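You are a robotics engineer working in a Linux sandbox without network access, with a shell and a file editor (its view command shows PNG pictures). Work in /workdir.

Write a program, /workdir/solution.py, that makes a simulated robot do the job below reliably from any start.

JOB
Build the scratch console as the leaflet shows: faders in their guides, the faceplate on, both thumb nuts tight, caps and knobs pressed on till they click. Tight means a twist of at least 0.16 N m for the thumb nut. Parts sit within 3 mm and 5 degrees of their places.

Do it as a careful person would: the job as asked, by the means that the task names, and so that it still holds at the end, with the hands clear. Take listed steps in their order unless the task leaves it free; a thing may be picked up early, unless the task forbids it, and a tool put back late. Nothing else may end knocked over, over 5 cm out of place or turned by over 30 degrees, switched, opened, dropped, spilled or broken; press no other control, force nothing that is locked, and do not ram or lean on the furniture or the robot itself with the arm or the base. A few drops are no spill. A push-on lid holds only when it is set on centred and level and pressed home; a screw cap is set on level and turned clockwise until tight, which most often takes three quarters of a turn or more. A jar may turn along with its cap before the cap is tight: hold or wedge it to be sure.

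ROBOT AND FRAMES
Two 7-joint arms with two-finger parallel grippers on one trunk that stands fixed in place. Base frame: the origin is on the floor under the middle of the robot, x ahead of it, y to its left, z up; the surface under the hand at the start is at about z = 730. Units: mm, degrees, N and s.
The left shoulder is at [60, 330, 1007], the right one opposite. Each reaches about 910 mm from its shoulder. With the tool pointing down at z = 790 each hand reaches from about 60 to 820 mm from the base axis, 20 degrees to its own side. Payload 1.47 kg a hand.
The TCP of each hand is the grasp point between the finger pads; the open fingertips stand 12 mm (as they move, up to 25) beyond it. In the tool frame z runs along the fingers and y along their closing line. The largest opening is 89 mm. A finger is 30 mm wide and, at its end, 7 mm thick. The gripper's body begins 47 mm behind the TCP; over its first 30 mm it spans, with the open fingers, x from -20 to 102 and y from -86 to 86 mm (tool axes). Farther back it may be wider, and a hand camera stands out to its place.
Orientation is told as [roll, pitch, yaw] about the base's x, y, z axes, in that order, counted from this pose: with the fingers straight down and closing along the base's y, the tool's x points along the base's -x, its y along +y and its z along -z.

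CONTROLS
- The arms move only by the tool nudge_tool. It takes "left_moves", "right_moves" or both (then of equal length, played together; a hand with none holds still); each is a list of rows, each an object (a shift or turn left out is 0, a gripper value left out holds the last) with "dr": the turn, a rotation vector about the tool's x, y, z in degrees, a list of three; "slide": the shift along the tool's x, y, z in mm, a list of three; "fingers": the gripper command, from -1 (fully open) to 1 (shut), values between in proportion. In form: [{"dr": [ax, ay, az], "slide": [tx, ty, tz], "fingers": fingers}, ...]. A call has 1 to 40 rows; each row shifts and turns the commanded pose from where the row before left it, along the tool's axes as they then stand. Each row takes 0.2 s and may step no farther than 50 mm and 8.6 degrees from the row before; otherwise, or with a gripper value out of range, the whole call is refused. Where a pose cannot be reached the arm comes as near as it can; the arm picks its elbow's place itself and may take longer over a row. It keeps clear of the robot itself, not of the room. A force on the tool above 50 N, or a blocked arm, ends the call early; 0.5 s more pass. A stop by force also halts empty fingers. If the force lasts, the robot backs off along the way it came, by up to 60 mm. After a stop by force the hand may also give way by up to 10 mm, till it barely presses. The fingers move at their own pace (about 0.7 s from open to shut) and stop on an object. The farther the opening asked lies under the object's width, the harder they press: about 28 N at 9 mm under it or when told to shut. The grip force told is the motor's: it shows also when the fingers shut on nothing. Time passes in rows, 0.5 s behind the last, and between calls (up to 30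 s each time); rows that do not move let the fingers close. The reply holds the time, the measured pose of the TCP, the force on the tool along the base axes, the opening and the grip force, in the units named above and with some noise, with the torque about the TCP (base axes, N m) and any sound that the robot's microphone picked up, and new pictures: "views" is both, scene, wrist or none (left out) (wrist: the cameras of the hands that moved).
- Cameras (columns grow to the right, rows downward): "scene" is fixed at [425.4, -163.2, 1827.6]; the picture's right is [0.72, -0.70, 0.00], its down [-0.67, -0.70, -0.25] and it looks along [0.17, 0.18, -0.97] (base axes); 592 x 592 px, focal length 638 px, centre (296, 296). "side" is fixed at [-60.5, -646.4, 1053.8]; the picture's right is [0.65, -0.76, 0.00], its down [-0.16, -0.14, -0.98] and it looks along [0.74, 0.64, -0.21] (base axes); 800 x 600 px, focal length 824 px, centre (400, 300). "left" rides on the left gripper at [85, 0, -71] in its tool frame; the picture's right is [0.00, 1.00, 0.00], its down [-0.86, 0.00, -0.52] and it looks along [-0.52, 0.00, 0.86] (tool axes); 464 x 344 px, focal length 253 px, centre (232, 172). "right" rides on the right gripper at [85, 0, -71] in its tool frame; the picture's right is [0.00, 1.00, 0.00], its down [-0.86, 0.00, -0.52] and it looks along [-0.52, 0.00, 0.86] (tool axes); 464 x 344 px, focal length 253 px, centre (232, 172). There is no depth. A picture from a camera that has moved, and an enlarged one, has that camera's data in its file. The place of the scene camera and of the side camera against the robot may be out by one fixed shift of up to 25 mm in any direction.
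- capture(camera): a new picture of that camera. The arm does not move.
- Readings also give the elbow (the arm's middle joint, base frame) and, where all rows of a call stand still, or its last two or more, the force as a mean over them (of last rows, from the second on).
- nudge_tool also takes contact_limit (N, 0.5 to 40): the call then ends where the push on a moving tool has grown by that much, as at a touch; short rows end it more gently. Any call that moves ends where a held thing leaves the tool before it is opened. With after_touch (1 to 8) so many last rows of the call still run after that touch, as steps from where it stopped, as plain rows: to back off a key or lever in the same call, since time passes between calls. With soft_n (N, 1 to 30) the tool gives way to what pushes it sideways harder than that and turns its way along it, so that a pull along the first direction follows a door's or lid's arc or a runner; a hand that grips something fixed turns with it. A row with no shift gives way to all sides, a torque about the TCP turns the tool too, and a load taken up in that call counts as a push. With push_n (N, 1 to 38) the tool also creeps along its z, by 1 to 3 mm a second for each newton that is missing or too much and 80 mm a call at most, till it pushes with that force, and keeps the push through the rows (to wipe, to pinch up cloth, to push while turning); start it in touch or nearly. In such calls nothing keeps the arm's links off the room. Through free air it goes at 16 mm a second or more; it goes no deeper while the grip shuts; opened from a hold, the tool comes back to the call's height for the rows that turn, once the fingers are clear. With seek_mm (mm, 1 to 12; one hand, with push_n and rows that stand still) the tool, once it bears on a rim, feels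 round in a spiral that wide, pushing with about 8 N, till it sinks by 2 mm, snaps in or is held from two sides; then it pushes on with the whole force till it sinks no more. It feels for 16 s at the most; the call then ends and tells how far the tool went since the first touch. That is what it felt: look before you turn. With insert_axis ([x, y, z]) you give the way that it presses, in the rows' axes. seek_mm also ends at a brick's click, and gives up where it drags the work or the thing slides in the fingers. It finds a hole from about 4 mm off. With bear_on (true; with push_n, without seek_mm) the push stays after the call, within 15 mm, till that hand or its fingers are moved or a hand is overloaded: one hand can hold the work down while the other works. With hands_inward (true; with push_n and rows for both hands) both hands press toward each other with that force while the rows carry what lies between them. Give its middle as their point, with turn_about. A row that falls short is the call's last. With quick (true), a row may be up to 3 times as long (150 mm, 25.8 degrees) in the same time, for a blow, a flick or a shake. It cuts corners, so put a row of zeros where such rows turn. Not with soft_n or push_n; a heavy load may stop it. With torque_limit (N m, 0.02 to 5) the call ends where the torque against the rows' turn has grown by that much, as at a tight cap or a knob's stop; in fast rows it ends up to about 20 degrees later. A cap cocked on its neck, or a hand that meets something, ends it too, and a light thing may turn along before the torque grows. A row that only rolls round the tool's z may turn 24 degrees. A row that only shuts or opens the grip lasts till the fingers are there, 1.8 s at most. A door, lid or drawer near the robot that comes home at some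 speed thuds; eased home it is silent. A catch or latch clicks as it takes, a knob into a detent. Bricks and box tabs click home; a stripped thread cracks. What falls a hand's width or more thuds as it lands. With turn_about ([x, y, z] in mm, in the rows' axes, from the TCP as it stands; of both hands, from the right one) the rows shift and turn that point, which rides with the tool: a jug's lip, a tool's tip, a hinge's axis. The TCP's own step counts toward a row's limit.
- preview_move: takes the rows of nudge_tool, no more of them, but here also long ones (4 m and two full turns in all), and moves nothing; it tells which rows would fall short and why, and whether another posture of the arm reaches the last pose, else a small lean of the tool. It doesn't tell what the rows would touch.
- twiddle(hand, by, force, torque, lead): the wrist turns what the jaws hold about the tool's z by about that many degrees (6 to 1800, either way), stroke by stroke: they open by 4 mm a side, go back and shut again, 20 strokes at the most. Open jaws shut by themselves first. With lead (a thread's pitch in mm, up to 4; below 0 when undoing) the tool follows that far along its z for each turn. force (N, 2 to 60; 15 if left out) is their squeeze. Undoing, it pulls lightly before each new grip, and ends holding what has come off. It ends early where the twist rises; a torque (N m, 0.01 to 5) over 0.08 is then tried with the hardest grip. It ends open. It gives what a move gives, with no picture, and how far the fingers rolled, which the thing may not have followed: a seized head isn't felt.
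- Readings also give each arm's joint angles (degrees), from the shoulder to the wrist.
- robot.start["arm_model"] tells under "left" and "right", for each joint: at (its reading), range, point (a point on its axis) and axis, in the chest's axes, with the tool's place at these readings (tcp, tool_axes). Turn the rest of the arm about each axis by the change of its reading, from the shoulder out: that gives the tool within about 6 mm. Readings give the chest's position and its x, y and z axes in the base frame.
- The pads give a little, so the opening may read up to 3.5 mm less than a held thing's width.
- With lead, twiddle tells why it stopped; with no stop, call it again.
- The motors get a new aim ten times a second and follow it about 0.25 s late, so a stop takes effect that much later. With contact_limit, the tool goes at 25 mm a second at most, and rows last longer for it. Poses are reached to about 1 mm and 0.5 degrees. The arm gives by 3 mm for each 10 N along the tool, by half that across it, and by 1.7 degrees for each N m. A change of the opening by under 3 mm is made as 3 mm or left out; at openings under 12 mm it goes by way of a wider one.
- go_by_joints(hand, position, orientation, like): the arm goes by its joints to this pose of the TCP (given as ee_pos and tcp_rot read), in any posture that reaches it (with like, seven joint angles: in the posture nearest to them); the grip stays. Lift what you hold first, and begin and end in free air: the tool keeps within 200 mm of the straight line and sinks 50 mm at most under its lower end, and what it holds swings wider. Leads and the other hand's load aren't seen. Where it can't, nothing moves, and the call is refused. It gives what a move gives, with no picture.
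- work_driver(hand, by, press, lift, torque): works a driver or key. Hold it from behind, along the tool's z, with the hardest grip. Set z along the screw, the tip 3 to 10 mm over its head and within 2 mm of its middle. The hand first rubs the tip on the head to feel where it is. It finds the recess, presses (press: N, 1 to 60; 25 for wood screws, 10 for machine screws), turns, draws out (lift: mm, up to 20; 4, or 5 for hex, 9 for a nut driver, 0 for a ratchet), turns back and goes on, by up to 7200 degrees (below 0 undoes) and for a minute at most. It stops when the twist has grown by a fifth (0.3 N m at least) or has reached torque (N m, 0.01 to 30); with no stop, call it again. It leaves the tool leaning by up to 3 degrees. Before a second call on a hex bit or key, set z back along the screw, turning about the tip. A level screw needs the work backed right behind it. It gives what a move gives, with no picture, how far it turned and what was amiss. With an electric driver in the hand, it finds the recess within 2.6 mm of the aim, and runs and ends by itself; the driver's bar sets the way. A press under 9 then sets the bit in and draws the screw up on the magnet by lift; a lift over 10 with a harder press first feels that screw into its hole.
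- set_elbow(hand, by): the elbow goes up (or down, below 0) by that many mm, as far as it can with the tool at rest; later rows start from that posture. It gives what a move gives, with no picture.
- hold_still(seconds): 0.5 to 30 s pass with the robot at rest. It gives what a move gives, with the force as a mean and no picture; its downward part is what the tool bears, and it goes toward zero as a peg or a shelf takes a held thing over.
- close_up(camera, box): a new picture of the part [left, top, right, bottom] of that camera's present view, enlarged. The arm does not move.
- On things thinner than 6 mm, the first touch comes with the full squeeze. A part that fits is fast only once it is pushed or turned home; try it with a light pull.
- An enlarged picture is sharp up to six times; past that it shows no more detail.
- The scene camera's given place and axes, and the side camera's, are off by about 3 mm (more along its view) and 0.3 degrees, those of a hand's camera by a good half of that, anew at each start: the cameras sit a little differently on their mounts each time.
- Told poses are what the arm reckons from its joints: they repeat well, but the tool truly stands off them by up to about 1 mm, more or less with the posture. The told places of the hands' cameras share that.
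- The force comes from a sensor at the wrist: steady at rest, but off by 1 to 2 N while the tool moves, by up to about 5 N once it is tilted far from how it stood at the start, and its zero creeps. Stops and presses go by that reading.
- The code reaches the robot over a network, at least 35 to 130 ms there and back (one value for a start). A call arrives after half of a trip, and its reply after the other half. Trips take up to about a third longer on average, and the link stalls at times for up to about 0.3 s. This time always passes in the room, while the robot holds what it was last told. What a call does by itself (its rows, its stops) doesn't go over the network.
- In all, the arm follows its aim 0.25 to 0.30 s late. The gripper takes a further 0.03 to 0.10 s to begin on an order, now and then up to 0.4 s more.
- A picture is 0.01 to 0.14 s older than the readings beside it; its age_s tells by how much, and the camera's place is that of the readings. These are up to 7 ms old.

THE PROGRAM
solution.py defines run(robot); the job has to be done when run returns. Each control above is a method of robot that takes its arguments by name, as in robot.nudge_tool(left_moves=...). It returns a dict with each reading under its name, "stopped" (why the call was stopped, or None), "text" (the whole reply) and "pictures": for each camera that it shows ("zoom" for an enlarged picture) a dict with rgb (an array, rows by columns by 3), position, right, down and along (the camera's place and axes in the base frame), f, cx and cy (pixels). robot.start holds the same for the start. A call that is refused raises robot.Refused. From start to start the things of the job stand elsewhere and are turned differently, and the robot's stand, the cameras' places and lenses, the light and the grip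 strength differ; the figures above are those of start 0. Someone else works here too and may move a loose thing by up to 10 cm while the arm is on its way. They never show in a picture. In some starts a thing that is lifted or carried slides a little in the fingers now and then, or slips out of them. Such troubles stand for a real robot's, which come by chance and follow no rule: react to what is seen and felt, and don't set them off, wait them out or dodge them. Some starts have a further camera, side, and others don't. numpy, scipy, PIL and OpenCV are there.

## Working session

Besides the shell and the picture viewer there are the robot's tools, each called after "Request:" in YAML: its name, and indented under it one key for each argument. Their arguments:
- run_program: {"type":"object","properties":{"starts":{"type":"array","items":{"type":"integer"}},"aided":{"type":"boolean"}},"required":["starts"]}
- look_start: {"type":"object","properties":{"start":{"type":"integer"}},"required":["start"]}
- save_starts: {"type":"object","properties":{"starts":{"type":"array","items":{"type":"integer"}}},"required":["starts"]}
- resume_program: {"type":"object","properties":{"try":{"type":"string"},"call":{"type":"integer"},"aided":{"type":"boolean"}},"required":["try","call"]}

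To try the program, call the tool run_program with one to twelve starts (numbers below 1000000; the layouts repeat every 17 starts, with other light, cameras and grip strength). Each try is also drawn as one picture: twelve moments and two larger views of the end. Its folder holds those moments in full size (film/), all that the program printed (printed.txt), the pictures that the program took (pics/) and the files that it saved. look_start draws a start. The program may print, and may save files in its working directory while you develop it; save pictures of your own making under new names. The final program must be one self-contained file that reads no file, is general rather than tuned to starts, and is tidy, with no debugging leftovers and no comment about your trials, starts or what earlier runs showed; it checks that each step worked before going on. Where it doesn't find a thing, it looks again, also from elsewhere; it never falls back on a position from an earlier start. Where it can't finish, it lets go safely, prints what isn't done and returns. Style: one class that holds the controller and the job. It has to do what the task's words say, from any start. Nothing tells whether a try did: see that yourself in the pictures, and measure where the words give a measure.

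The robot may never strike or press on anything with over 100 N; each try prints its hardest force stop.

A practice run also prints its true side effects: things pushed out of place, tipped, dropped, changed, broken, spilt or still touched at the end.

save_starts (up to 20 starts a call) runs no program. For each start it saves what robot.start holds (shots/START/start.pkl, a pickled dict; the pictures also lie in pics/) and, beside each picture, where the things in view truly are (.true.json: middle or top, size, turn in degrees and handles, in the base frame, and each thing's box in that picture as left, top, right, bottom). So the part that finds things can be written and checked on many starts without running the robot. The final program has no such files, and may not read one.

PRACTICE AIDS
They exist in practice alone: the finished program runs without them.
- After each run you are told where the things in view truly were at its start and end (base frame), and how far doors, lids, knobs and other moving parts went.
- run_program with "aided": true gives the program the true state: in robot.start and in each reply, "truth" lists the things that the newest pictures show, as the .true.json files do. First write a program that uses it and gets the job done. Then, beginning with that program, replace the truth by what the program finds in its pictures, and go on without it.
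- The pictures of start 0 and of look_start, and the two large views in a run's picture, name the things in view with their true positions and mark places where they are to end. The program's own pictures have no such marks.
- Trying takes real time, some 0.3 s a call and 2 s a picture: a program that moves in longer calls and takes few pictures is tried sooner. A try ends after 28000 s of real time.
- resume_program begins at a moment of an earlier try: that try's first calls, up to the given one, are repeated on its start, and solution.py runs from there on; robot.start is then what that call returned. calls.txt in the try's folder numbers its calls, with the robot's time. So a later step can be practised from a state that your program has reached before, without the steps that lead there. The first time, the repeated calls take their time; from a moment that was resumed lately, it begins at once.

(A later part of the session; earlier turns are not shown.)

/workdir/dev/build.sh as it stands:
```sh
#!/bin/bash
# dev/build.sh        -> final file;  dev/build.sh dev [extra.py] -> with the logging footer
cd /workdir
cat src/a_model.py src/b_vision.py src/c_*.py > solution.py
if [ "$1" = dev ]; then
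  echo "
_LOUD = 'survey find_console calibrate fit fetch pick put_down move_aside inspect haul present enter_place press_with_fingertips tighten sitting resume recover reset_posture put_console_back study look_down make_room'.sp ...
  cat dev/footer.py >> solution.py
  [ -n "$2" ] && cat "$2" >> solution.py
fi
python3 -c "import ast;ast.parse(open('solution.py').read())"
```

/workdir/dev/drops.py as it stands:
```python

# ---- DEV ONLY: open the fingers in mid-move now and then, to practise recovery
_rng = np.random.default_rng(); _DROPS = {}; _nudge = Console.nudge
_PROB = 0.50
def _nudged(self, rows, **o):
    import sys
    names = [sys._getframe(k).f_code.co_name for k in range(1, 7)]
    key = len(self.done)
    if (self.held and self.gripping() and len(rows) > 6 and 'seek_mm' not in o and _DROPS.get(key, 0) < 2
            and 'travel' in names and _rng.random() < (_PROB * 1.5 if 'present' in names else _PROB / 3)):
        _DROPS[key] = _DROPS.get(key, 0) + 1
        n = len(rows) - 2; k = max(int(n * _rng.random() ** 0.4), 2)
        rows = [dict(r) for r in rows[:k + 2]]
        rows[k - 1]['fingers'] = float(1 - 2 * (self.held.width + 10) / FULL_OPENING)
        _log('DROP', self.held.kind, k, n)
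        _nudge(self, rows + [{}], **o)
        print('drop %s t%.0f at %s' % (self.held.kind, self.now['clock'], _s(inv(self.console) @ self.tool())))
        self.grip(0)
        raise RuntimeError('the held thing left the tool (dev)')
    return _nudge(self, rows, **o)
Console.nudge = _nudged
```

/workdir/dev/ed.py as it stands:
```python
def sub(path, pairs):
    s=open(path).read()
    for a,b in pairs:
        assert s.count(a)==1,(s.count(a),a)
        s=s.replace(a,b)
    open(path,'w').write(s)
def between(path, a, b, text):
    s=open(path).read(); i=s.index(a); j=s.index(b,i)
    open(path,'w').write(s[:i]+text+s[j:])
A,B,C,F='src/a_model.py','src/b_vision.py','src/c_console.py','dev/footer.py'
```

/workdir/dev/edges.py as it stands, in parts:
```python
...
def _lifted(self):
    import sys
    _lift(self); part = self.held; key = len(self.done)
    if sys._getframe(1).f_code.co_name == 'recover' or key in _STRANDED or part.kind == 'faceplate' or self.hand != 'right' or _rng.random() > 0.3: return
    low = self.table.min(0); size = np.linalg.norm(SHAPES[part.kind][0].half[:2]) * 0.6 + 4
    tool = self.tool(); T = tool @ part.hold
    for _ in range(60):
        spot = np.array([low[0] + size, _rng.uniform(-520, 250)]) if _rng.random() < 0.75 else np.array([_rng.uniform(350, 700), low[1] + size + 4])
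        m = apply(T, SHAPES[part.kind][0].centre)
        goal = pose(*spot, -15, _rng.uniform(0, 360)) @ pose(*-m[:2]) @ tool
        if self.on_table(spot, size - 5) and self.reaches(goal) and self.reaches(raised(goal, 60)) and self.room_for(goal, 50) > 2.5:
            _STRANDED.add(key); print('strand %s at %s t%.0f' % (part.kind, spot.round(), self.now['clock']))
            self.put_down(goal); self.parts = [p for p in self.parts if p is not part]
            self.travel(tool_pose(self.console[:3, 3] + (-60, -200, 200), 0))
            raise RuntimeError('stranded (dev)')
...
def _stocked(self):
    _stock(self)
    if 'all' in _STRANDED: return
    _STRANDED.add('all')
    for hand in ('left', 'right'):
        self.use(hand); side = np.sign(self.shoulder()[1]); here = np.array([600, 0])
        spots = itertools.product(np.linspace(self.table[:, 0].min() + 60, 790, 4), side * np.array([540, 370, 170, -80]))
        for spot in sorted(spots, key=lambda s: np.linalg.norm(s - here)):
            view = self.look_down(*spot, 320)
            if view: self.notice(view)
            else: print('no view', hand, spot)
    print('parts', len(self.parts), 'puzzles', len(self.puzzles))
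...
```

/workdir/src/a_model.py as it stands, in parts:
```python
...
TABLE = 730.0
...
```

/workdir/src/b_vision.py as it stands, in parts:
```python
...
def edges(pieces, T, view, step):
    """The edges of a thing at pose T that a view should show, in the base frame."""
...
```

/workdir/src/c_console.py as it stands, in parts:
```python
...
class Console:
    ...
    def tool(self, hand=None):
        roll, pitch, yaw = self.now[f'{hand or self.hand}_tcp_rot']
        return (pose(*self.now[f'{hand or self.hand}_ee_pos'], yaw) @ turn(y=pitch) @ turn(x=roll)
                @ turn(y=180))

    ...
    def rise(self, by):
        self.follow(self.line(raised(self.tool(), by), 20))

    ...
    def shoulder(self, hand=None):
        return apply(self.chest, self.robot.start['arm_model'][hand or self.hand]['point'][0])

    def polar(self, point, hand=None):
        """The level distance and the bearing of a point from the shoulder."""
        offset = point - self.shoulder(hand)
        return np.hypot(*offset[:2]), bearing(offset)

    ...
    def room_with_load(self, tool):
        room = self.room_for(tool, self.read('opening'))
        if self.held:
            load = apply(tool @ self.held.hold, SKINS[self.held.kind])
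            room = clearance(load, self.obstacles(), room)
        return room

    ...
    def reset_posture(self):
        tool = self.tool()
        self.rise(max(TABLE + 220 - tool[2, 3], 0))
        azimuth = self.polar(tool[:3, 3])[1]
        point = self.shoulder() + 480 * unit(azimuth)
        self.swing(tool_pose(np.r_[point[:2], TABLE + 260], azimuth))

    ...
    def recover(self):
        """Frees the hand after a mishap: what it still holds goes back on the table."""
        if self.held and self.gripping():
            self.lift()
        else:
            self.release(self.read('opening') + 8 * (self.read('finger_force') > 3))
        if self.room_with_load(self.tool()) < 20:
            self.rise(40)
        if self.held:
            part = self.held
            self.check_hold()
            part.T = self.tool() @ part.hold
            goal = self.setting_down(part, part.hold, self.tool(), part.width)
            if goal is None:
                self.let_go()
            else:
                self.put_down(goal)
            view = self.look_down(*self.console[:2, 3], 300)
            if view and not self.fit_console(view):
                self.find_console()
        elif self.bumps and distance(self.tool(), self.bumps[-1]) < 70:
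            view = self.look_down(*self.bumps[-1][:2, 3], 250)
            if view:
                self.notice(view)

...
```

View /workdir/tmp/m.png

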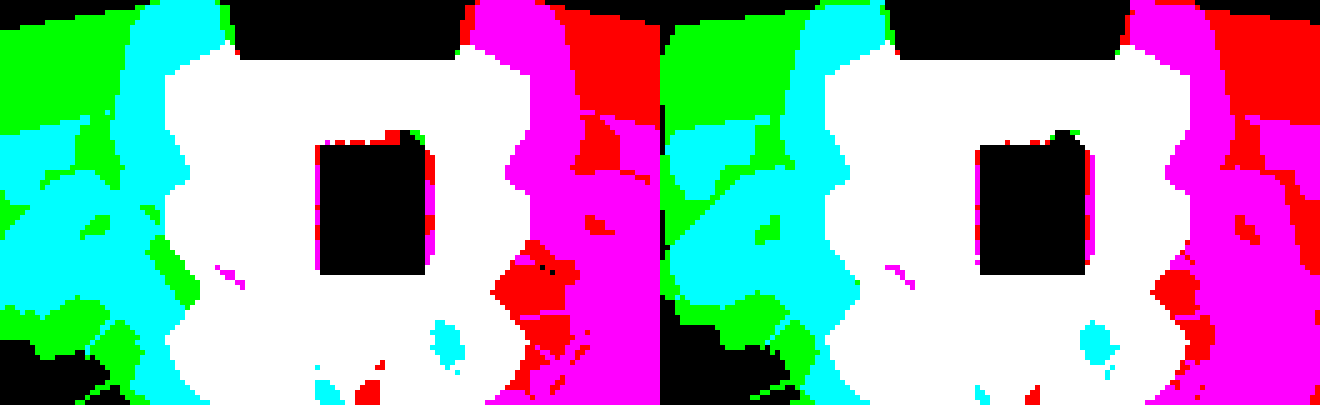

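```bash
cd /workdir && cat > tmp/e.py <<'E'
import sys; sys.path.insert(0,'dev')
from ed import *
sub(C,[
('''            spots = itertools.product(np.linspace(self.table[:, 0].min() + 60, 790, 4),
                                      side * np.array([540, 370, 170, -80]))
''','''            spots = itertools.product((self.table[:, 0].min() + 60, 380, 590, 790),
                                      side * np.array([420, 170, -80]))
'''),
('''        tool = self.tool()
        self.rise(max(TABLE + 220 - tool[2, 3], 0))
        azimuth = self.polar(tool[:3, 3])[1]
''','''        tool, side = self.tool(), np.sign(self.shoulder()[1])
        self.rise(max(TABLE + 220 - tool[2, 3], 0))
        azimuth = side * np.clip(side * self.polar(tool[:3, 3])[1], -45, 20)
'''),
('''        if self.room_with_load(self.tool()) < 20:
            self.rise(40)
''','''        if self.room_with_load(self.tool()) < 20:
            if self.tool()[2, 3] < TABLE + 200:
                self.rise(40)
            else:
                self.reset_posture()
'''),
])
sub('dev/edges.py',[("np.linspace(self.table[:, 0].min() + 60, 790, 4), side * np.array([540, 370, 170, -80])","(self.table[:, 0].min() + 60, 380, 590, 790), side * np.array([420, 170, -80])")])
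E
python3 tmp/e.py; sed -i 's/^_PROB = .*/_PROB = 0.25/' dev/drops.py; cat dev/edges.py dev/drops.py > tmp/both.py; dev/build.sh dev tmp/both.py
```

```text
(no output)
```

Request:
run_program:
  starts: [84,83,85,88,89,90]
  aided: true

```text
start 84: the program ran to its end; ended at 2257 s after 1094 calls; force stops 0; side effects: none; picture: runs/033_start84/film.png
truly, at the start (base frame, mm): channel fader middle [449.0, -94.0, 751.0], turned -100.0 degrees; channel fader middle [588.0, -163.0, 751.0], turned 119.0 degrees; crossfader middle [381.0, -326.0, 751.0], turned -89.0 degrees; faceplate middle [613.0, 391.0, 740.0], turned -99.0 degrees; channel fader cap middle [688.0, -83.0, 736.0], turned 7.0 degrees; channel fader cap middle [716.0, -175.0, 736.0], turned -137.0 degrees; crossfader cap middle [668.0, -315.0, 736.0], turned 174.0 degrees; thumb nut middle [468.0, -316.0, 739.0], turned -145.0 degrees; thumb nut middle [653.0, -232.0, 739.0], turned 100.0 degrees; filter knob middle [348.0, -203.0, 740.0], turned 115.0 degrees; master knob middle [627.0, -100.0, 740.0], turned -79.0 degrees; filter knob middle [544.0, -219.0, 740.0], turned 1.0 degrees; console chassis middle [580.0, 50.0, 773.0], turned -90.0 degrees
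truly, at the end (base frame, mm): channel fader middle [571.0, 103.0, 794.0], turned -91.0 degrees; channel fader middle [569.0, -6.0, 794.0], turned 89.0 degrees; crossfader middle [495.0, 50.0, 794.0], turned 179.0 degrees; faceplate middle [579.0, 48.0, 806.0], turned -91.0 degrees; channel fader cap middle [569.0, -6.0, 812.0], turned -91.0 degrees; channel fader cap middle [571.0, 103.0, 812.0], turned -92.0 degrees; crossfader cap middle [495.0, 50.0, 812.0], turned -1.0 degrees; thumb nut middle [682.0, -33.0, 807.0], turned 173.0 degrees; thumb nut middle [475.0, 130.0, 807.0], turned 107.0 degrees; filter knob middle [656.0, -1.0, 811.0], turned 76.0 degrees; master knob middle [656.0, 47.0, 811.0], turned -11.0 degrees; filter knob middle [657.0, 95.0, 811.0], turned 28.0 degrees
parts 12 puzzles 2
drop channel fader t318 at <-8.5 -54.8 151.5 x0>
!! t319 travel: the held thing left the tool (dev)
!! t363 pick: the channel fader is not between the fingers
strand channel fader at [216. 191.] t469
!! t487 move_aside: stranded (dev)
drop channel fader t603 at <63.0 -166.6 127.2 x5>
!! t604 travel: the held thing left the tool (dev)
strand crossfader at [221.  37.] t670
!! t685 fetch: stranded (dev)
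drop crossfader t838 at <-84.1 0.4 152.7 x90>
!! t840 travel: the held thing left the tool (dev)
strand thumb nut at [ 520. -558.] t981
!! t996 fetch: stranded (dev)
strand thumb nut at [ 669. -558.] t1218
!! t1233 fetch: stranded (dev)
strand channel cap at [ 659. -560.] t1507
!! t1528 move_aside: stranded (dev)
drop crossfader cap t1726 at <140.8 -391.2 62.5 x-88 t23>
!! t1727 travel: the held thing left the tool (dev)
drop crossfader cap t1753 at <93.1 -177.1 145.5 x-7>
!! t1754 travel: the held thing left the tool (dev)
strand crossfader cap at [ 524. -560.] t1790
!! t1805 fetch: stranded (dev)
drop filter knob t1909 at <-73.8 -222.0 61.2 x25 t15>
!! t1910 travel: the held thing left the tool (dev)
strand filter knob at [ 568. -559.] t1965
!! t1990 move_aside: stranded (dev)
strand filter knob at [ 389. -559.] t2144
!! t2158 fetch: stranded (dev)
The console is built.
calls 1094 views 343 clock 2257 cpu 194 real 1849 MB 252

start 83: the program ran to its end; ended at 2143 s after 1026 calls; force stops 0; side effects: none; picture: runs/033_start83/film.png
truly, at the start (base frame, mm): channel fader middle [459.0, -155.0, 751.0], turned 57.0 degrees; channel fader middle [612.0, -87.0, 751.0], turned 90.0 degrees; crossfader middle [362.0, -118.0, 751.0], turned 140.0 degrees; faceplate middle [588.0, 352.0, 740.0], turned -147.0 degrees; channel fader cap middle [694.0, -185.0, 736.0], turned -54.0 degrees; channel fader cap middle [412.0, -259.0, 736.0], turned 158.0 degrees; crossfader cap middle [434.0, -96.0, 736.0], turned -95.0 degrees; thumb nut middle [487.0, -304.0, 739.0], turned 1.0 degrees; thumb nut middle [529.0, -257.0, 739.0], turned 117.0 degrees; filter knob middle [356.0, -286.0, 740.0], turned 40.0 degrees; master knob middle [611.0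, -399.0, 740.0], turned 112.0 degrees; filter knob middle [517.0, -81.0, 740.0], turned -159.0 degrees; console chassis middle [580.0, 50.0, 773.0], turned -90.0 degrees
truly, at the end (base frame, mm): channel fader middle [573.0, -6.0, 794.0], turned -90.0 degrees; channel fader middle [574.0, 103.0, 794.0], turned 90.0 degrees; crossfader middle [498.0, 49.0, 794.0], turned 180.0 degrees; faceplate middle [582.0, 48.0, 806.0], turned -90.0 degrees; channel fader cap middle [574.0, 103.0, 812.0], turned -90.0 degrees; channel fader cap middle [573.0, -6.0, 812.0], turned -90.0 degrees; crossfader cap middle [498.0, 49.0, 812.0], turned 180.0 degrees; thumb nut middle [477.0, 129.0, 807.0], turned -156.0 degrees; thumb nut middle [686.0, -32.0, 807.0], turned 105.0 degrees; filter knob middle [660.0, 96.0, 811.0], turned 72.0 degrees; master knob middle [660.0, 48.0, 811.0], turned 160.0 degrees; filter knob middle [659.0, 0.0, 811.0], turned 108.0 degrees
parts 12 puzzles 3
drop channel fader t288 at <-8.0 -39.4 138.4 x-11>
!! t290 travel: the held thing left the tool (dev)
strand channel fader at [ 628. -548.] t418
!! t434 fetch: stranded (dev)
drop channel fader t508 at <68.8 -222.1 49.0 x78>
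!! t510 travel: the held thing left the tool (dev)
strand channel fader at [212.  39.] t635
!! t653 fetch: stranded (dev)
strand thumb nut at [ 422. -562.] t1013
!! t1031 fetch: stranded (dev)
drop thumb nut t1074 at <107.1 -310.4 118.1 x6>
!! t1076 travel: the held thing left the tool (dev)
strand channel cap at [ 694. -564.] t1574
!! t1591 move_aside: stranded (dev)
!! t1732 travel: no clear way for the hand
!! t1743 travel: no clear way for the hand
strand crossfader cap at [ 477. -564.] t1839
!! t1854 move_aside: stranded (dev)
The console is built.
calls 1026 views 323 clock 2143 cpu 212 real 1826 MB 239

start 85: the program ran to its end; ended at 2685 s after 1286 calls; force stops 0; side effects: none; picture: runs/033_start85/film.png
truly, at the start (base frame, mm): channel fader middle [546.0, -285.0, 751.0], turned 167.0 degrees; channel fader middle [478.0, -3.0, 751.0], turned -42.0 degrees; crossfader middle [797.0, -221.0, 751.0], turned -42.0 degrees; faceplate middle [665.0, 322.0, 740.0], turned -173.0 degrees; channel fader cap middle [570.0, -144.0, 736.0], turned 129.0 degrees; channel fader cap middle [602.0, -300.0, 736.0], turned 147.0 degrees; crossfader cap middle [700.0, -309.0, 736.0], turned 80.0 degrees; thumb nut middle [651.0, -85.0, 739.0], turned 5.0 degrees; thumb nut middle [743.0, -111.0, 739.0], turned -20.0 degrees; filter knob middle [463.0, -317.0, 740.0], turned -91.0 degrees; master knob middle [706.0, -235.0, 740.0], turned -176.0 degrees; filter knob middle [725.0, -191.0, 740.0], turned 47.0 degrees; console chassis middle [680.0, 50.0, 773.0], turned -90.0 degrees
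truly, at the end (base frame, mm): channel fader middle [667.0, -4.0, 794.0], turned -92.0 degrees; channel fader middle [670.0, 106.0, 794.0], turned -92.0 degrees; crossfader middle [593.0, 53.0, 794.0], turned -1.0 degrees; faceplate middle [678.0, 51.0, 806.0], turned -92.0 degrees; channel fader cap middle [670.0, 106.0, 812.0], turned -91.0 degrees; channel fader cap middle [667.0, -4.0, 812.0], turned -92.0 degrees; crossfader cap middle [593.0, 53.0, 812.0], turned 179.0 degrees; thumb nut middle [780.0, -32.0, 807.0], turned 102.0 degrees; thumb nut middle [574.0, 134.0, 807.0], turned -10.0 degrees; filter knob middle [756.0, 97.0, 811.0], turned -49.0 degrees; master knob middle [755.0, 49.0, 811.0], turned 108.0 degrees; filter knob middle [754.0, 1.0, 811.0], turned 83.0 degrees
parts 12 puzzles 1
!! t278 travel: stopped in row 7 (right hand): the held thing left the tool; the commanded pose is now the
drop channel fader t327 at <-9.0 55.1 151.7 x0>
!! t329 travel: the held thing left the tool (dev)
strand channel fader at [ 316. -114.] t483
!! t499 fetch: stranded (dev)
strand crossfader at [321. -75.] t596
!! t612 move_aside: stranded (dev)
strand thumb nut at [302. -66.] t852
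!! t858 travel: stopped in row 32 (right hand): the held thing left the tool; the commanded pose is now th
!! t884 travel: stopped in row 15 (right hand): the held thing left the tool; the commanded pose is now th
!! t1063 travel: no clear way for the hand
!! t1070 travel: no clear way for the hand
!! t1346 travel: stopped in row 12 (right hand): the held thing left the tool; the commanded pose is now th
drop thumb nut t1370 at <-52.7 37.3 142.5 x52>
!! t1371 travel: the held thing left the tool (dev)
drop thumb nut t1516 at <-92.0 49.1 141.6 x56>
!! t1517 travel: the held thing left the tool (dev)
strand channel cap at [ 571. -556.] t1877
!! t1892 fetch: stranded (dev)
drop channel cap t1974 at <65.6 -203.9 61.6 x49 t30>
!! t1975 travel: the held thing left the tool (dev)
strand master knob at [301. -34.] t2221
!! t2223 travel: stopped in row 7 (right hand): the held thing left the tool; the commanded pose is now the
drop master knob t2314 at <78.4 -0.2 144.7 x30>
!! t2315 travel: the held thing left the tool (dev)
strand filter knob at [ 301. -106.] t2528
!! t2544 fetch: stranded (dev)
The console is built.
calls 1286 views 414 clock 2685 cpu 441 real 2391 MB 268

start 88: the program ran to its end; ended at 2132 s after 1054 calls; force stops 0; side effects: none; picture: runs/033_start88/film.png
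truly, at the start (base frame, mm): channel fader middle [718.0, -178.0, 751.0], turned -17.0 degrees; channel fader middle [624.0, -210.0, 751.0], turned -163.0 degrees; crossfader middle [771.0, -281.0, 751.0], turned 94.0 degrees; faceplate middle [534.0, 310.0, 740.0], turned 54.0 degrees; channel fader cap middle [530.0, -279.0, 736.0], turned -127.0 degrees; channel fader cap middle [532.0, -179.0, 736.0], turned -137.0 degrees; crossfader cap middle [425.0, -34.0, 736.0], turned -138.0 degrees; thumb nut middle [337.0, -142.0, 739.0], turned 31.0 degrees; thumb nut middle [589.0, -330.0, 739.0], turned -18.0 degrees; filter knob middle [421.0, -224.0, 740.0], turned -6.0 degrees; master knob middle [823.0, -355.0, 740.0], turned -150.0 degrees; filter knob middle [838.0, -58.0, 740.0], turned 56.0 degrees; console chassis middle [630.0, 0.0, 773.0], turned -90.0 degrees
truly, at the end (base frame, mm): channel fader middle [619.0, -56.0, 794.0], turned -91.0 degrees; channel fader middle [621.0, 53.0, 794.0], turned -91.0 degrees; crossfader middle [545.0, 0.0, 794.0], turned 179.0 degrees; faceplate middle [628.0, -1.0, 806.0], turned -91.0 degrees; channel fader cap middle [621.0, 53.0, 812.0], turned 88.0 degrees; channel fader cap middle [619.0, -56.0, 812.0], turned 89.0 degrees; crossfader cap middle [545.0, 0.0, 812.0], turned -1.0 degrees; thumb nut middle [732.0, -83.0, 807.0], turned -22.0 degrees; thumb nut middle [524.0, 80.0, 807.0], turned 5.0 degrees; filter knob middle [707.0, 45.0, 811.0], turned 10.0 degrees; master knob middle [706.0, -3.0, 811.0], turned -46.0 degrees; filter knob middle [706.0, -51.0, 811.0], turned 51.0 degrees
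parts 12 puzzles 2
!! t227 put_down: the hand met something on its way
strand crossfader at [273.  39.] t371
!! t393 move_aside: stranded (dev)
drop crossfader t468 at <-82.9 0.0 152.2 x91>
!! t469 travel: the held thing left the tool (dev)
drop crossfader t530 at <-83.1 0.8 153.8 x90>
!! t531 travel: the held thing left the tool (dev)
!! t1168 put_down: the hand met something on its way
strand channel cap at [ 501. -608.] t1220
!! t1236 fetch: stranded (dev)
strand channel cap at [252. -11.] t1330
!! t1347 fetch: stranded (dev)
strand crossfader cap at [ 642. -608.] t1493
drop crossfader cap t1498 at <83.8 -606.7 57.6 x7 t60>
!! t1499 travel: the held thing left the tool (dev)
drop crossfader cap t1584 at <-24.5 -84.6 141.4 x81>
!! t1586 travel: the held thing left the tool (dev)
strand master knob at [ 401. -607.] t1714
!! t1730 move_aside: stranded (dev)
drop master knob t1774 at <46.3 -412.4 123.3 x-6>
!! t1776 travel: the held thing left the tool (dev)
!! t1865 travel: stopped in row 17 (right hand): the held thing left the tool; the commanded pose is now th
strand filter knob at [253. 107.] t2007
!! t2026 fetch: stranded (dev)
The console is built.
calls 1054 views 324 clock 2132 cpu 175 real 1724 MB 239

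start 89: the program ran to its end; ended at 1923 s after 948 calls; force stops 0; side effects: none; picture: runs/033_start89/film.png
truly, at the start (base frame, mm): channel fader middle [451.0, -93.0, 751.0], turned -54.0 degrees; channel fader middle [505.0, -212.0, 751.0], turned 95.0 degrees; crossfader middle [744.0, -414.0, 751.0], turned 90.0 degrees; faceplate middle [611.0, 312.0, 740.0], turned -81.0 degrees; channel fader cap middle [523.0, -325.0, 736.0], turned 95.0 degrees; channel fader cap middle [629.0, -352.0, 736.0], turned -132.0 degrees; crossfader cap middle [784.0, -338.0, 736.0], turned -102.0 degrees; thumb nut middle [720.0, -253.0, 739.0], turned 137.0 degrees; thumb nut middle [599.0, -193.0, 739.0], turned 65.0 degrees; filter knob middle [574.0, -134.0, 740.0], turned 164.0 degrees; master knob middle [481.0, -278.0, 740.0], turned -48.0 degrees; filter knob middle [584.0, -254.0, 740.0], turned -21.0 degrees
truly, at the end (base frame, mm): channel fader middle [670.0, 103.0, 794.0], turned -92.0 degrees; channel fader middle [665.0, -6.0, 794.0], turned 88.0 degrees; crossfader middle [592.0, 52.0, 794.0], turned 178.0 degrees; faceplate middle [676.0, 48.0, 806.0], turned -93.0 degrees; channel fader cap middle [665.0, -6.0, 812.0], turned -92.0 degrees; channel fader cap middle [670.0, 103.0, 812.0], turned -92.0 degrees; crossfader cap middle [592.0, 52.0, 812.0], turned -2.0 degrees; thumb nut middle [574.0, 133.0, 807.0], turned 159.0 degrees; thumb nut middle [778.0, -35.0, 807.0], turned 46.0 degrees; filter knob middle [756.0, 94.0, 811.0], turned 170.0 degrees; master knob middle [754.0, 46.0, 811.0], turned -63.0 degrees; filter knob middle [752.0, -2.0, 811.0], turned 106.0 degrees
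parts 12 puzzles 1
strand channel fader at [316. 131.] t305
!! t320 fetch: stranded (dev)
drop channel fader t352 at <-2.0 -14.4 147.2 x8>
!! t353 travel: the held thing left the tool (dev)
drop channel fader t395 at <-8.2 54.8 152.0 x-0>
!! t396 travel: the held thing left the tool (dev)
drop crossfader t613 at <139.3 -181.5 142.3 x43>
!! t614 travel: the held thing left the tool (dev)
drop channel cap t1143 at <21.6 -414.5 62.0 x34>
!! t1144 travel: the held thing left the tool (dev)
strand channel cap at [ 608. -560.] t1190
!! t1210 move_aside: stranded (dev)
drop crossfader cap t1439 at <-33.4 -43.5 144.1 x68>
!! t1440 travel: the held thing left the tool (dev)
strand filter knob at [ 605. -559.] t1608
!! t1625 fetch: stranded (dev)
strand master knob at [ 554. -559.] t1711
drop master knob t1717 at <67.6 -605.5 59.6 x-175>
!! t1718 travel: the held thing left the tool (dev)
The console is built.
calls 948 views 285 clock 1923 cpu 202 real 1678 MB 242

start 90: the program ran to its end; ended at 2025 s after 925 calls; force stops 0; side effects: none; picture: runs/033_start90/film.png
truly, at the start (base frame, mm): channel fader middle [727.0, -284.0, 751.0], turned -71.0 degrees; channel fader middle [610.0, -296.0, 751.0], turned -85.0 degrees; crossfader middle [477.0, -227.0, 751.0], turned 22.0 degrees; faceplate middle [638.0, 292.0, 740.0], turned 171.0 degrees; channel fader cap middle [486.0, 79.0, 736.0], turned 75.0 degrees; channel fader cap middle [737.0, -149.0, 736.0], turned -43.0 degrees; crossfader cap middle [568.0, -240.0, 736.0], turned 167.0 degrees; thumb nut middle [546.0, -346.0, 739.0], turned -116.0 degrees; thumb nut middle [491.0, -531.0, 739.0], turned -35.0 degrees; filter knob middle [568.0, -510.0, 740.0], turned -66.0 degrees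; master knob middle [414.0, -222.0, 740.0], turned -131.0 degrees; filter knob middle [614.0, -386.0, 740.0], turned -139.0 degrees; console chassis middle [580.0, -50.0, 773.0], turned -90.0 degrees
truly, at the end (base frame, mm): channel fader middle [572.0, -105.0, 794.0], turned -90.0 degrees; channel fader middle [572.0, 5.0, 794.0], turned -90.0 degrees; crossfader middle [496.0, -50.0, 794.0], turned 180.0 degrees; faceplate middle [580.0, -50.0, 806.0], turned -90.0 degrees; channel fader cap middle [572.0, 5.0, 812.0], turned 90.0 degrees; channel fader cap middle [572.0, -105.0, 812.0], turned -90.0 degrees; crossfader cap middle [496.0, -50.0, 812.0], turned 180.0 degrees; thumb nut middle [475.0, 30.0, 807.0], turned -90.0 degrees; thumb nut middle [685.0, -130.0, 807.0], turned -21.0 degrees; filter knob middle [658.0, -2.0, 811.0], turned -21.0 degrees; master knob middle [658.0, -50.0, 811.0], turned -116.0 degrees; filter knob middle [658.0, -98.0, 811.0], turned -155.0 degrees
parts 12 puzzles 0
!! t223 travel: stopped in row 15 (right hand): the held thing left the tool; the commanded pose is now th
drop crossfader t440 at <-82.8 -75.7 143.9 x25>
!! t441 travel: the held thing left the tool (dev)
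drop channel cap t1018 at <-296.4 78.4 123.3 x59>
!! t1020 travel: the held thing left the tool (dev)
strand channel cap at [ 429. -660.] t1066
!! t1071 travel: stopped in row 22 (right hand): the held thing left the tool; the commanded pose is now th
drop channel cap t1133 at <-7.0 54.9 145.3 x-0>
!! t1135 travel: the held thing left the tool (dev)
strand channel cap at [200. -28.] t1350
!! t1355 travel: stopped in row 23 (right hand): the held thing left the tool; the commanded pose is now th
!! t1393 travel: stopped in row 6 (right hand): the held thing left the tool; the commanded pose is now the
strand crossfader cap at [200.   3.] t1592
!! t1608 fetch: stranded (dev)
drop crossfader cap t1657 at <-84.0 -0.1 144.5 x90>
!! t1658 travel: the held thing left the tool (dev)
drop crossfader cap t1747 at <-72.7 -34.2 137.1 x68>
!! t1748 travel: the held thing left the tool (dev)
The console is built.
calls 925 views 285 clock 2025 cpu 268 real 1768 MB 224
```

```bash
cd /workdir && for s in 83 85; do grep -n -B14 -A14 -m1 "no clear way" runs/033_start$s/log.txt | cut -c1-190; echo ....; done; grep -n -B9 "met something" runs/033_start88/log.txt | cut -c1-190;  grep -n -B8 "DROP channel cap" runs/033_start90/log.txt | head -12 | cut -c1-190
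```

```text
1392-      feel <693.3 -565.3 771.7 x-58> 5 11 -> False @<693.6 -565.4 771.6 x-58> F[ 0.1 -0.6  0.3] o21.9 t1720
1393-      put_down <654.8 -475.2 756.6 x-134> 
1394-        travel <654.8 -475.2 786.6 x-134> @<654.9 -475.2 787.0 x-134> F[ 0.3 -0.6  0.3] o21.9 t1724 [ 22  52 -48  88  43  60  96]
1395-        check_hold -> True 
1396-        support (view264) <662.1 -467.6 766.5 x-134 t90> 0.99 84
1397-        feel <654.8 -475.2 761.6 x-134> 5 -> False @<654.4 -475.5 761.7 x-134> F[ 0.2 -0.3  0.4] o21.9 t1726
1398-        feel <654.8 -475.2 756.6 x-134> 2 3 -> False @<654.7 -474.7 756.5 x-134> F[ 0.2 -0.6  0.9] o21.9 t1728
1399-        grip 36.00 -> None @<654.7 -474.7 756.5 x-133> F[ 0.  -0.5  0.4] o36.4 t1729
1400-    find -> channel cap<662.0 -467.1 736.1 x-133 t90> 0.97/57 
1401-    fitting_grasp -> None 
1402-    move_aside channel cap<662.0 -467.1 736.1 x-133 t90> 0.97/57 
1403-      moving_plan -> (grasp(<645.4 -484.8 757.0 x47 t60> w22 o36),<669.5 -459.9 760.2 x46 t30>) 
1404-      pick channel cap<662.0 -467.1 736.1 x-133 t90> 0.97/57 grasp(<645.4 -484.8 757.0 x47 t60> w22 o36) 
1405-        grip 36.00 -> None @<654.8 -475.2 806.5 x-133> F[ 0.1 -0.4  0.3] o36.4 t1732
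1406:        !! travel RuntimeError('no clear way for the hand') @<654.8 -475.2 806.5 x-133> F[ 0.1 -0.4  0.3] o36.4 t1732 [23.4, 50.4, -50.2, 88.9, 42.5, 61.1, 95.6]
1407-recover 
1408-  grip 36.40 -> None @<654.8 -475.2 806.5 x-133> F[ 0.  -0.4  0.2] o36.4 t1733
1409-  look_down 645.37 -484.76 250 
1410-    grip 20 -> None @<654.8 -475.2 806.5 x-133> F[ 0.1 -0.4  0.2] o20.4 t1734
1411-    travel <617.9 -457.8 881.2 x-45 t30> @<617.9 -457.8 881.7 x-45 t30> F[-0.3 -1.2  0.4] o20.4 t1738 [ 48  26 -59 126   8  17  35]
1412-  look_down -> view265 
1413-fit channel cap 
1414-  fetch channel cap 
1415-    find -> channel cap<662.0 -467.1 736.1 x-133 t90> 0.97/57 
1416-    fitting_grasp -> None 
1417-    move_aside channel cap<662.0 -467.1 736.1 x-133 t90> 0.97/57 
1418-      moving_plan -> (grasp(<645.4 -484.8 757.0 x47 t60> w22 o36),<589.4 -281.3 760.2 x63 t30>) 
1419-      pick channel cap<662.0 -467.1 736.1 x-133 t90> 0.97/57 grasp(<645.4 -484.8 757.0 x47 t60> w22 o36) 
1420-        grip 36.00 -> None @<618.0 -457.6 881.7 x-45 t30> F[-0.2 -1.   0.5] o36.4 t1739
....
1118-      feel <450.2 -184.3 774.5 x-66 t37> 5 11 -> False @<450.1 -183.8 774.5 x-66 t37> F[-0.8 -2.3 -0.4] o24.1 t1051
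1119-      put_down <556.0 -428.0 760.5 x-71> 
1120-        travel <556.0 -428.0 790.5 x-71> @<556.4 -427.7 792.0 x-71> F[-0.1 -0.4 -0.8] o24.1 t1054 [-46  27  36 119 -24  41  77]
1121-        check_hold -> True 
1122-        support (view203) <551.6 -414.1 773.1 x-71 t86> 0.95 137
1123-        feel <556.0 -428.0 765.6 x-71> 5 -> False @<556.0 -428.5 765.6 x-71> F[-0.2 -0.2 -1. ] o24.1 t1057
1124-        feel <556.0 -428.0 760.5 x-71> 2 3 -> False @<555.6 -427.3 760.9 x-71> F[ 0.4 -0.1  0.6] o24.1 t1059
1125-        grip 38.60 -> None @<555.5 -427.4 760.9 x-71> F[-0.4 -0.2 -0.3] o38.5 t1060
1126-    find -> thumb nut<550.7 -413.8 742.2 x-71 t90> 0.67/32 
1127-    fitting_grasp -> None 
1128-    move_aside thumb nut<550.7 -413.8 742.2 x-71 t90> 0.67/32 
1129-      moving_plan -> (grasp(<558.1 -434.9 757.0 x109 t60> w25 o33),<550.2 -411.1 760.1 x109 t30>) 
1130-      pick thumb nut<550.7 -413.8 742.2 x-71 t90> 0.67/32 grasp(<558.1 -434.9 757.0 x109 t60> w25 o33) 
1131-        grip 32.60 -> None @<556.5 -427.4 810.5 x-71> F[-0.3 -0.2 -0.4] o32.4 t1063
1132:        !! travel RuntimeError('no clear way for the hand') @<556.5 -427.4 810.5 x-71> F[-0.3 -0.2 -0.4] o32.4 t1063 [-46.3, 24.3, 36.9, 118.8, -21.2, 43.6, 74.7]
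1133-recover 
1134-  grip 32.40 -> None @<556.5 -427.4 810.5 x-71> F[-0.3 -0.1 -0.4] o32.4 t1065
1135-  look_down 558.12 -434.93 250 
1136-    grip 20 -> None @<556.5 -427.4 810.5 x-71> F[ 0.  -0.2 -0.3] o20.5 t1066
1137-    travel <529.6 -408.1 874.6 x-42 t30> @<528.8 -407.9 875.0 x-42 t30> F[-0.7 -1.8  0.4] o20.5 t1068 [-44  -1  36 142 -50  20  79]
1138-  look_down -> view204 
1139-fit thumb nut 
1140-  fetch thumb nut 
1141-    find -> thumb nut<550.7 -413.8 742.2 x-71 t90> 0.67/32 
1142-    fitting_grasp -> None 
1143-    move_aside thumb nut<550.7 -413.8 742.2 x-71 t90> 0.67/32 
1144-      moving_plan -> (grasp(<558.1 -434.9 757.0 x109 t60> w25 o33),<427.8 -460.4 760.1 x99 t30>) 
1145-      pick thumb nut<550.7 -413.8 742.2 x-71 t90> 0.67/32 grasp(<558.1 -434.9 757.0 x109 t60> w25 o33) 
1146-        grip 32.60 -> None @<528.9 -407.9 875.0 x-42 t30> F[-0.6 -1.9  0.4] o32.4 t1070
....
155-      feel <424.7 -33.9 757.0 x41> 3 -> False @<424.9 -34.4 757.1 x42> F[-0.3  0.3  0.2] o32.7 t220
156-      grip 0 -> None @<424.9 -34.4 757.1 x42> F[-0.3  0.1  0.3] o19.2 t221
157-    pick -> True 
158-    feel <424.9 -34.4 772.1 x42> 5 11 -> False @<425.2 -34.7 771.7 x42> F[-0.2 -0.1 -0.1] o19.2 t223
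159-    put_down <379.8 -0.1 757.2 x16> 
160-      travel <379.8 -0.1 787.2 x16> @<379.8 0.1 787.3 x16> F[-0.3  0.1  0.2] o19.2 t225 [ 24  16  22 131 -11  34  38]
161-      check_hold -> True 
162-      support (view52) <382.5 -9.0 766.4 x106 t90> 1.00 31
163-      feel <379.8 -0.1 762.2 x16> 5 -> True @<378.8 0.1 765.7 x16> F[-0.3  0.1  0.2] o18.9 t227
164:    !! put_down RuntimeError('the hand met something on its way') @<378.8 0.1 765.7 x16> F[-0.3  0.1  0.2] o18.9 t227 [25.1, 19.6, 20.2, 131.0, -13.2, 31.0, 40.0]
--
919-        feel <532.2 -179.5 757.2 x43> 3 -> False @<532.2 -179.1 757.5 x43> F[-0.2  0.5  0.2] o33.2 t1160
920-        grip 0 -> None @<532.2 -179.1 757.5 x43> F[-0.3  0.4  0.3] o18.9 t1161
921-      pick -> True 
922-      feel <532.2 -179.1 772.5 x43> 5 11 -> False @<532.2 -179.2 772.0 x43> F[-0.4  0.4  0. ] o18.9 t1163
923-      put_down <505.3 -400.0 757.4 x-9> 
924-        travel <505.3 -400.0 787.4 x-9> @<505.0 -400.1 788.2 x-9> F[-0.2  0.4  0.1] o18.9 t1166 [  0  14  -9 132   4  34  -3]
925-        check_hold -> True 
926-        support (view163) <503.0 -409.4 766.7 x81 t90> 1.00 32
927-        feel <505.3 -400.0 762.6 x-9> 5 -> True @<505.5 -400.2 765.8 x-9> F[-0.3  0.3  0.9] o18.9 t1168
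928:      !! put_down RuntimeError('the hand met something on its way') @<505.5 -400.2 765.8 x-9> F[-0.3  0.3  0.9] o18.9 t1168 [-0.2, 17.5, -8.4, 132.9, 5.0, 29.7, -3.5]
749-          support (view129) <476.9 81.5 736.1 x-15 t90> 1.00 98
750-        inspect -> True 
751-        feel <487.9 85.7 765.1 x75> 5.00 -> False @<488.2 85.2 764.7 x75> F[ 0.1 -0.2  0.3] o32.8 t1010
752-        feel <487.9 85.7 757.1 x75> 3 -> False @<488.5 85.5 757.3 x75> F[0.  0.  0.2] o32.8 t1012
753-        grip 0 -> None @<488.5 85.6 757.4 x75> F[ 0.2 -0.1  0.2] o18.7 t1013
754-      pick -> True 
755-      feel <488.5 85.6 772.4 x75> 5 11 -> False @<488.1 86.1 771.8 x75> F[ 0.2  0.  -0.2] o18.7 t1015
756-      put_down <283.7 30.9 757.3 x58> 
757:          DROP channel cap 9 14
--
872-      inspect -> True 
873-      feel <479.7 -324.7 768.5 x-90> 5.00 -> False @<480.0 -325.0 768.1 x-90> F[0.2 0.1 0.2] o36.4 t1124
```

```bash
cd /workdir && wc -l src/*.py && grep -n "def " src/c_console.py | head -150
```

```text
  320 src/a_model.py
  413 src/b_vision.py
 1186 src/c_console.py
 1919 total
5:def camera_pose(picture):
11:def middle(part):
15:def underside(part):
19:def gap_between(part, other):
23:def fits_between_fingers(part, grasp):
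31:def hands_for(kind):
36:def upright(part):
40:def lying(part):
50:    def __init__(self, robot):
68:    def command(self, control, **arguments):
74:    def read(self, name):
77:    def tool(self, hand=None):
82:    def nudge(self, rows, **options):
94:    def follow(self, poses, aim=None, **options):
100:    def line(self, goal, step=40.0):
108:    def feel(self, goal, step=5.0, force=4.0):
112:    def rise(self, by):
115:    def lower(self, goal, step=5.0, slack=0.0):
121:    def give_way(self):
129:    def grip(self, opening):
134:    def shoulder(self, hand=None):
137:    def polar(self, point, hand=None):
142:    def twist(self, tool, hand=None):
146:    def posture(self, tool, hand=None):
163:    def reaches(self, tool, hand=None):
166:    def bumped(self, tool):
171:    def obstacles(self, without=None):
175:    def room_for(self, tool, opening, without=None):
178:    def room_with_load(self, tool):
185:    def on_table(self, point, margin=0.0):
190:    def arc(self, start, goal, tuck):
198:        def at(t):
210:    def route(self, goal):
230:    def go_by_joints(self, goal, joints):
240:    def swing(self, goal):
254:    def contorted(self):
259:    def reset_posture(self):
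266:    def travel(self, goal):
280:    def parking(self):
285:    def use(self, hand):
292:    def view(self, point=None, size=0.0):
312:    def view_of(self, kind, T):
317:    def screen(self, view):
324:    def aim(self, point, offsets):
340:    def look_down(self, x, y, height=400):
353:    def views_round(self, point, size=1000.0):
362:    def notice(self, view):
389:    def worth_a_look(self, view, patch):
400:    def identify(self, view, patch):
414:    def outside_console(self, point):
417:    def enter(self, part):
425:    def forget(self, part):
428:    def known(self, kind):
431:    def missing(self, kind):
435:    def plate_on(self):
438:    def footing(self):
441:    def fit_console(self, view):
450:    def find_console(self):
468:    def calibrate(self):
481:    def survey(self):
496:    def study(self, kind, views, spots, levels):
502:        def plausible(T, witnesses):
525:    def searches(self, kind):
530:        def glances(spots):
556:    def find(self, kind):
568:    def inspect(self, part):
593:    def closing_lines(self, T, handle, skews):
606:    def grasps(self, part, leans, heights, allowed=None, skews=(0,)):
646:    def placing(self, step, hold):
660:    def fitting_grasp(self, part, step):
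665:        def allowed(grasp):
672:    def righting_grasp(self, part):
674:        def allowed(grasp):
680:    def free_spots(self, part, avoid):
695:    def setting_down(self, part, hold, tool, width, avoid=()):
719:    def has_next_grasp(self, part, T):
729:    def moving_plan(self, part, avoid=()):
743:    def pick(self, part, grasp):
766:    def lift(self):
772:    def gripping(self):
776:    def check_grip(self):
780:    def check_hold(self):
800:    def put_down(self, goal):
814:    def let_go(self):
821:    def release(self, opening):
825:    def move_aside(self, part, avoid=()):
842:    def fetch(self, step):
860:    def strain(self, console):
866:    def lane(self, shift):
873:    def in_lane(self, shift):
877:    def shifts(self):
887:    def bring_within_reach(self):
889:        def cost(shift):
904:    def make_room(self, part):
906:        def gap(shift):
909:        def cost(shift):
919:    def haul(self, shift):
953:    def drag(self, shift):
966:    def put_console_back(self):
977:    def height(self, step):
981:    def present(self, step):
987:        def above(height):
1001:    def enter_place(self, step):
1013:    def clicked(self):
1016:    def press(self, force):
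1028:    def press_with_fingertips(self, step):
1039:    def tighten(self):
1050:    def sitting(self, step, heights):
1071:    def resume(self, step):
1084:    def fit(self, step):
1109:    def prepare(self, step):
1116:    def take_stock(self):
1126:    def recover(self):
1154:    def attempt(self, action, *arguments):
1169:    def build(self):
1185:def run(robot):
```

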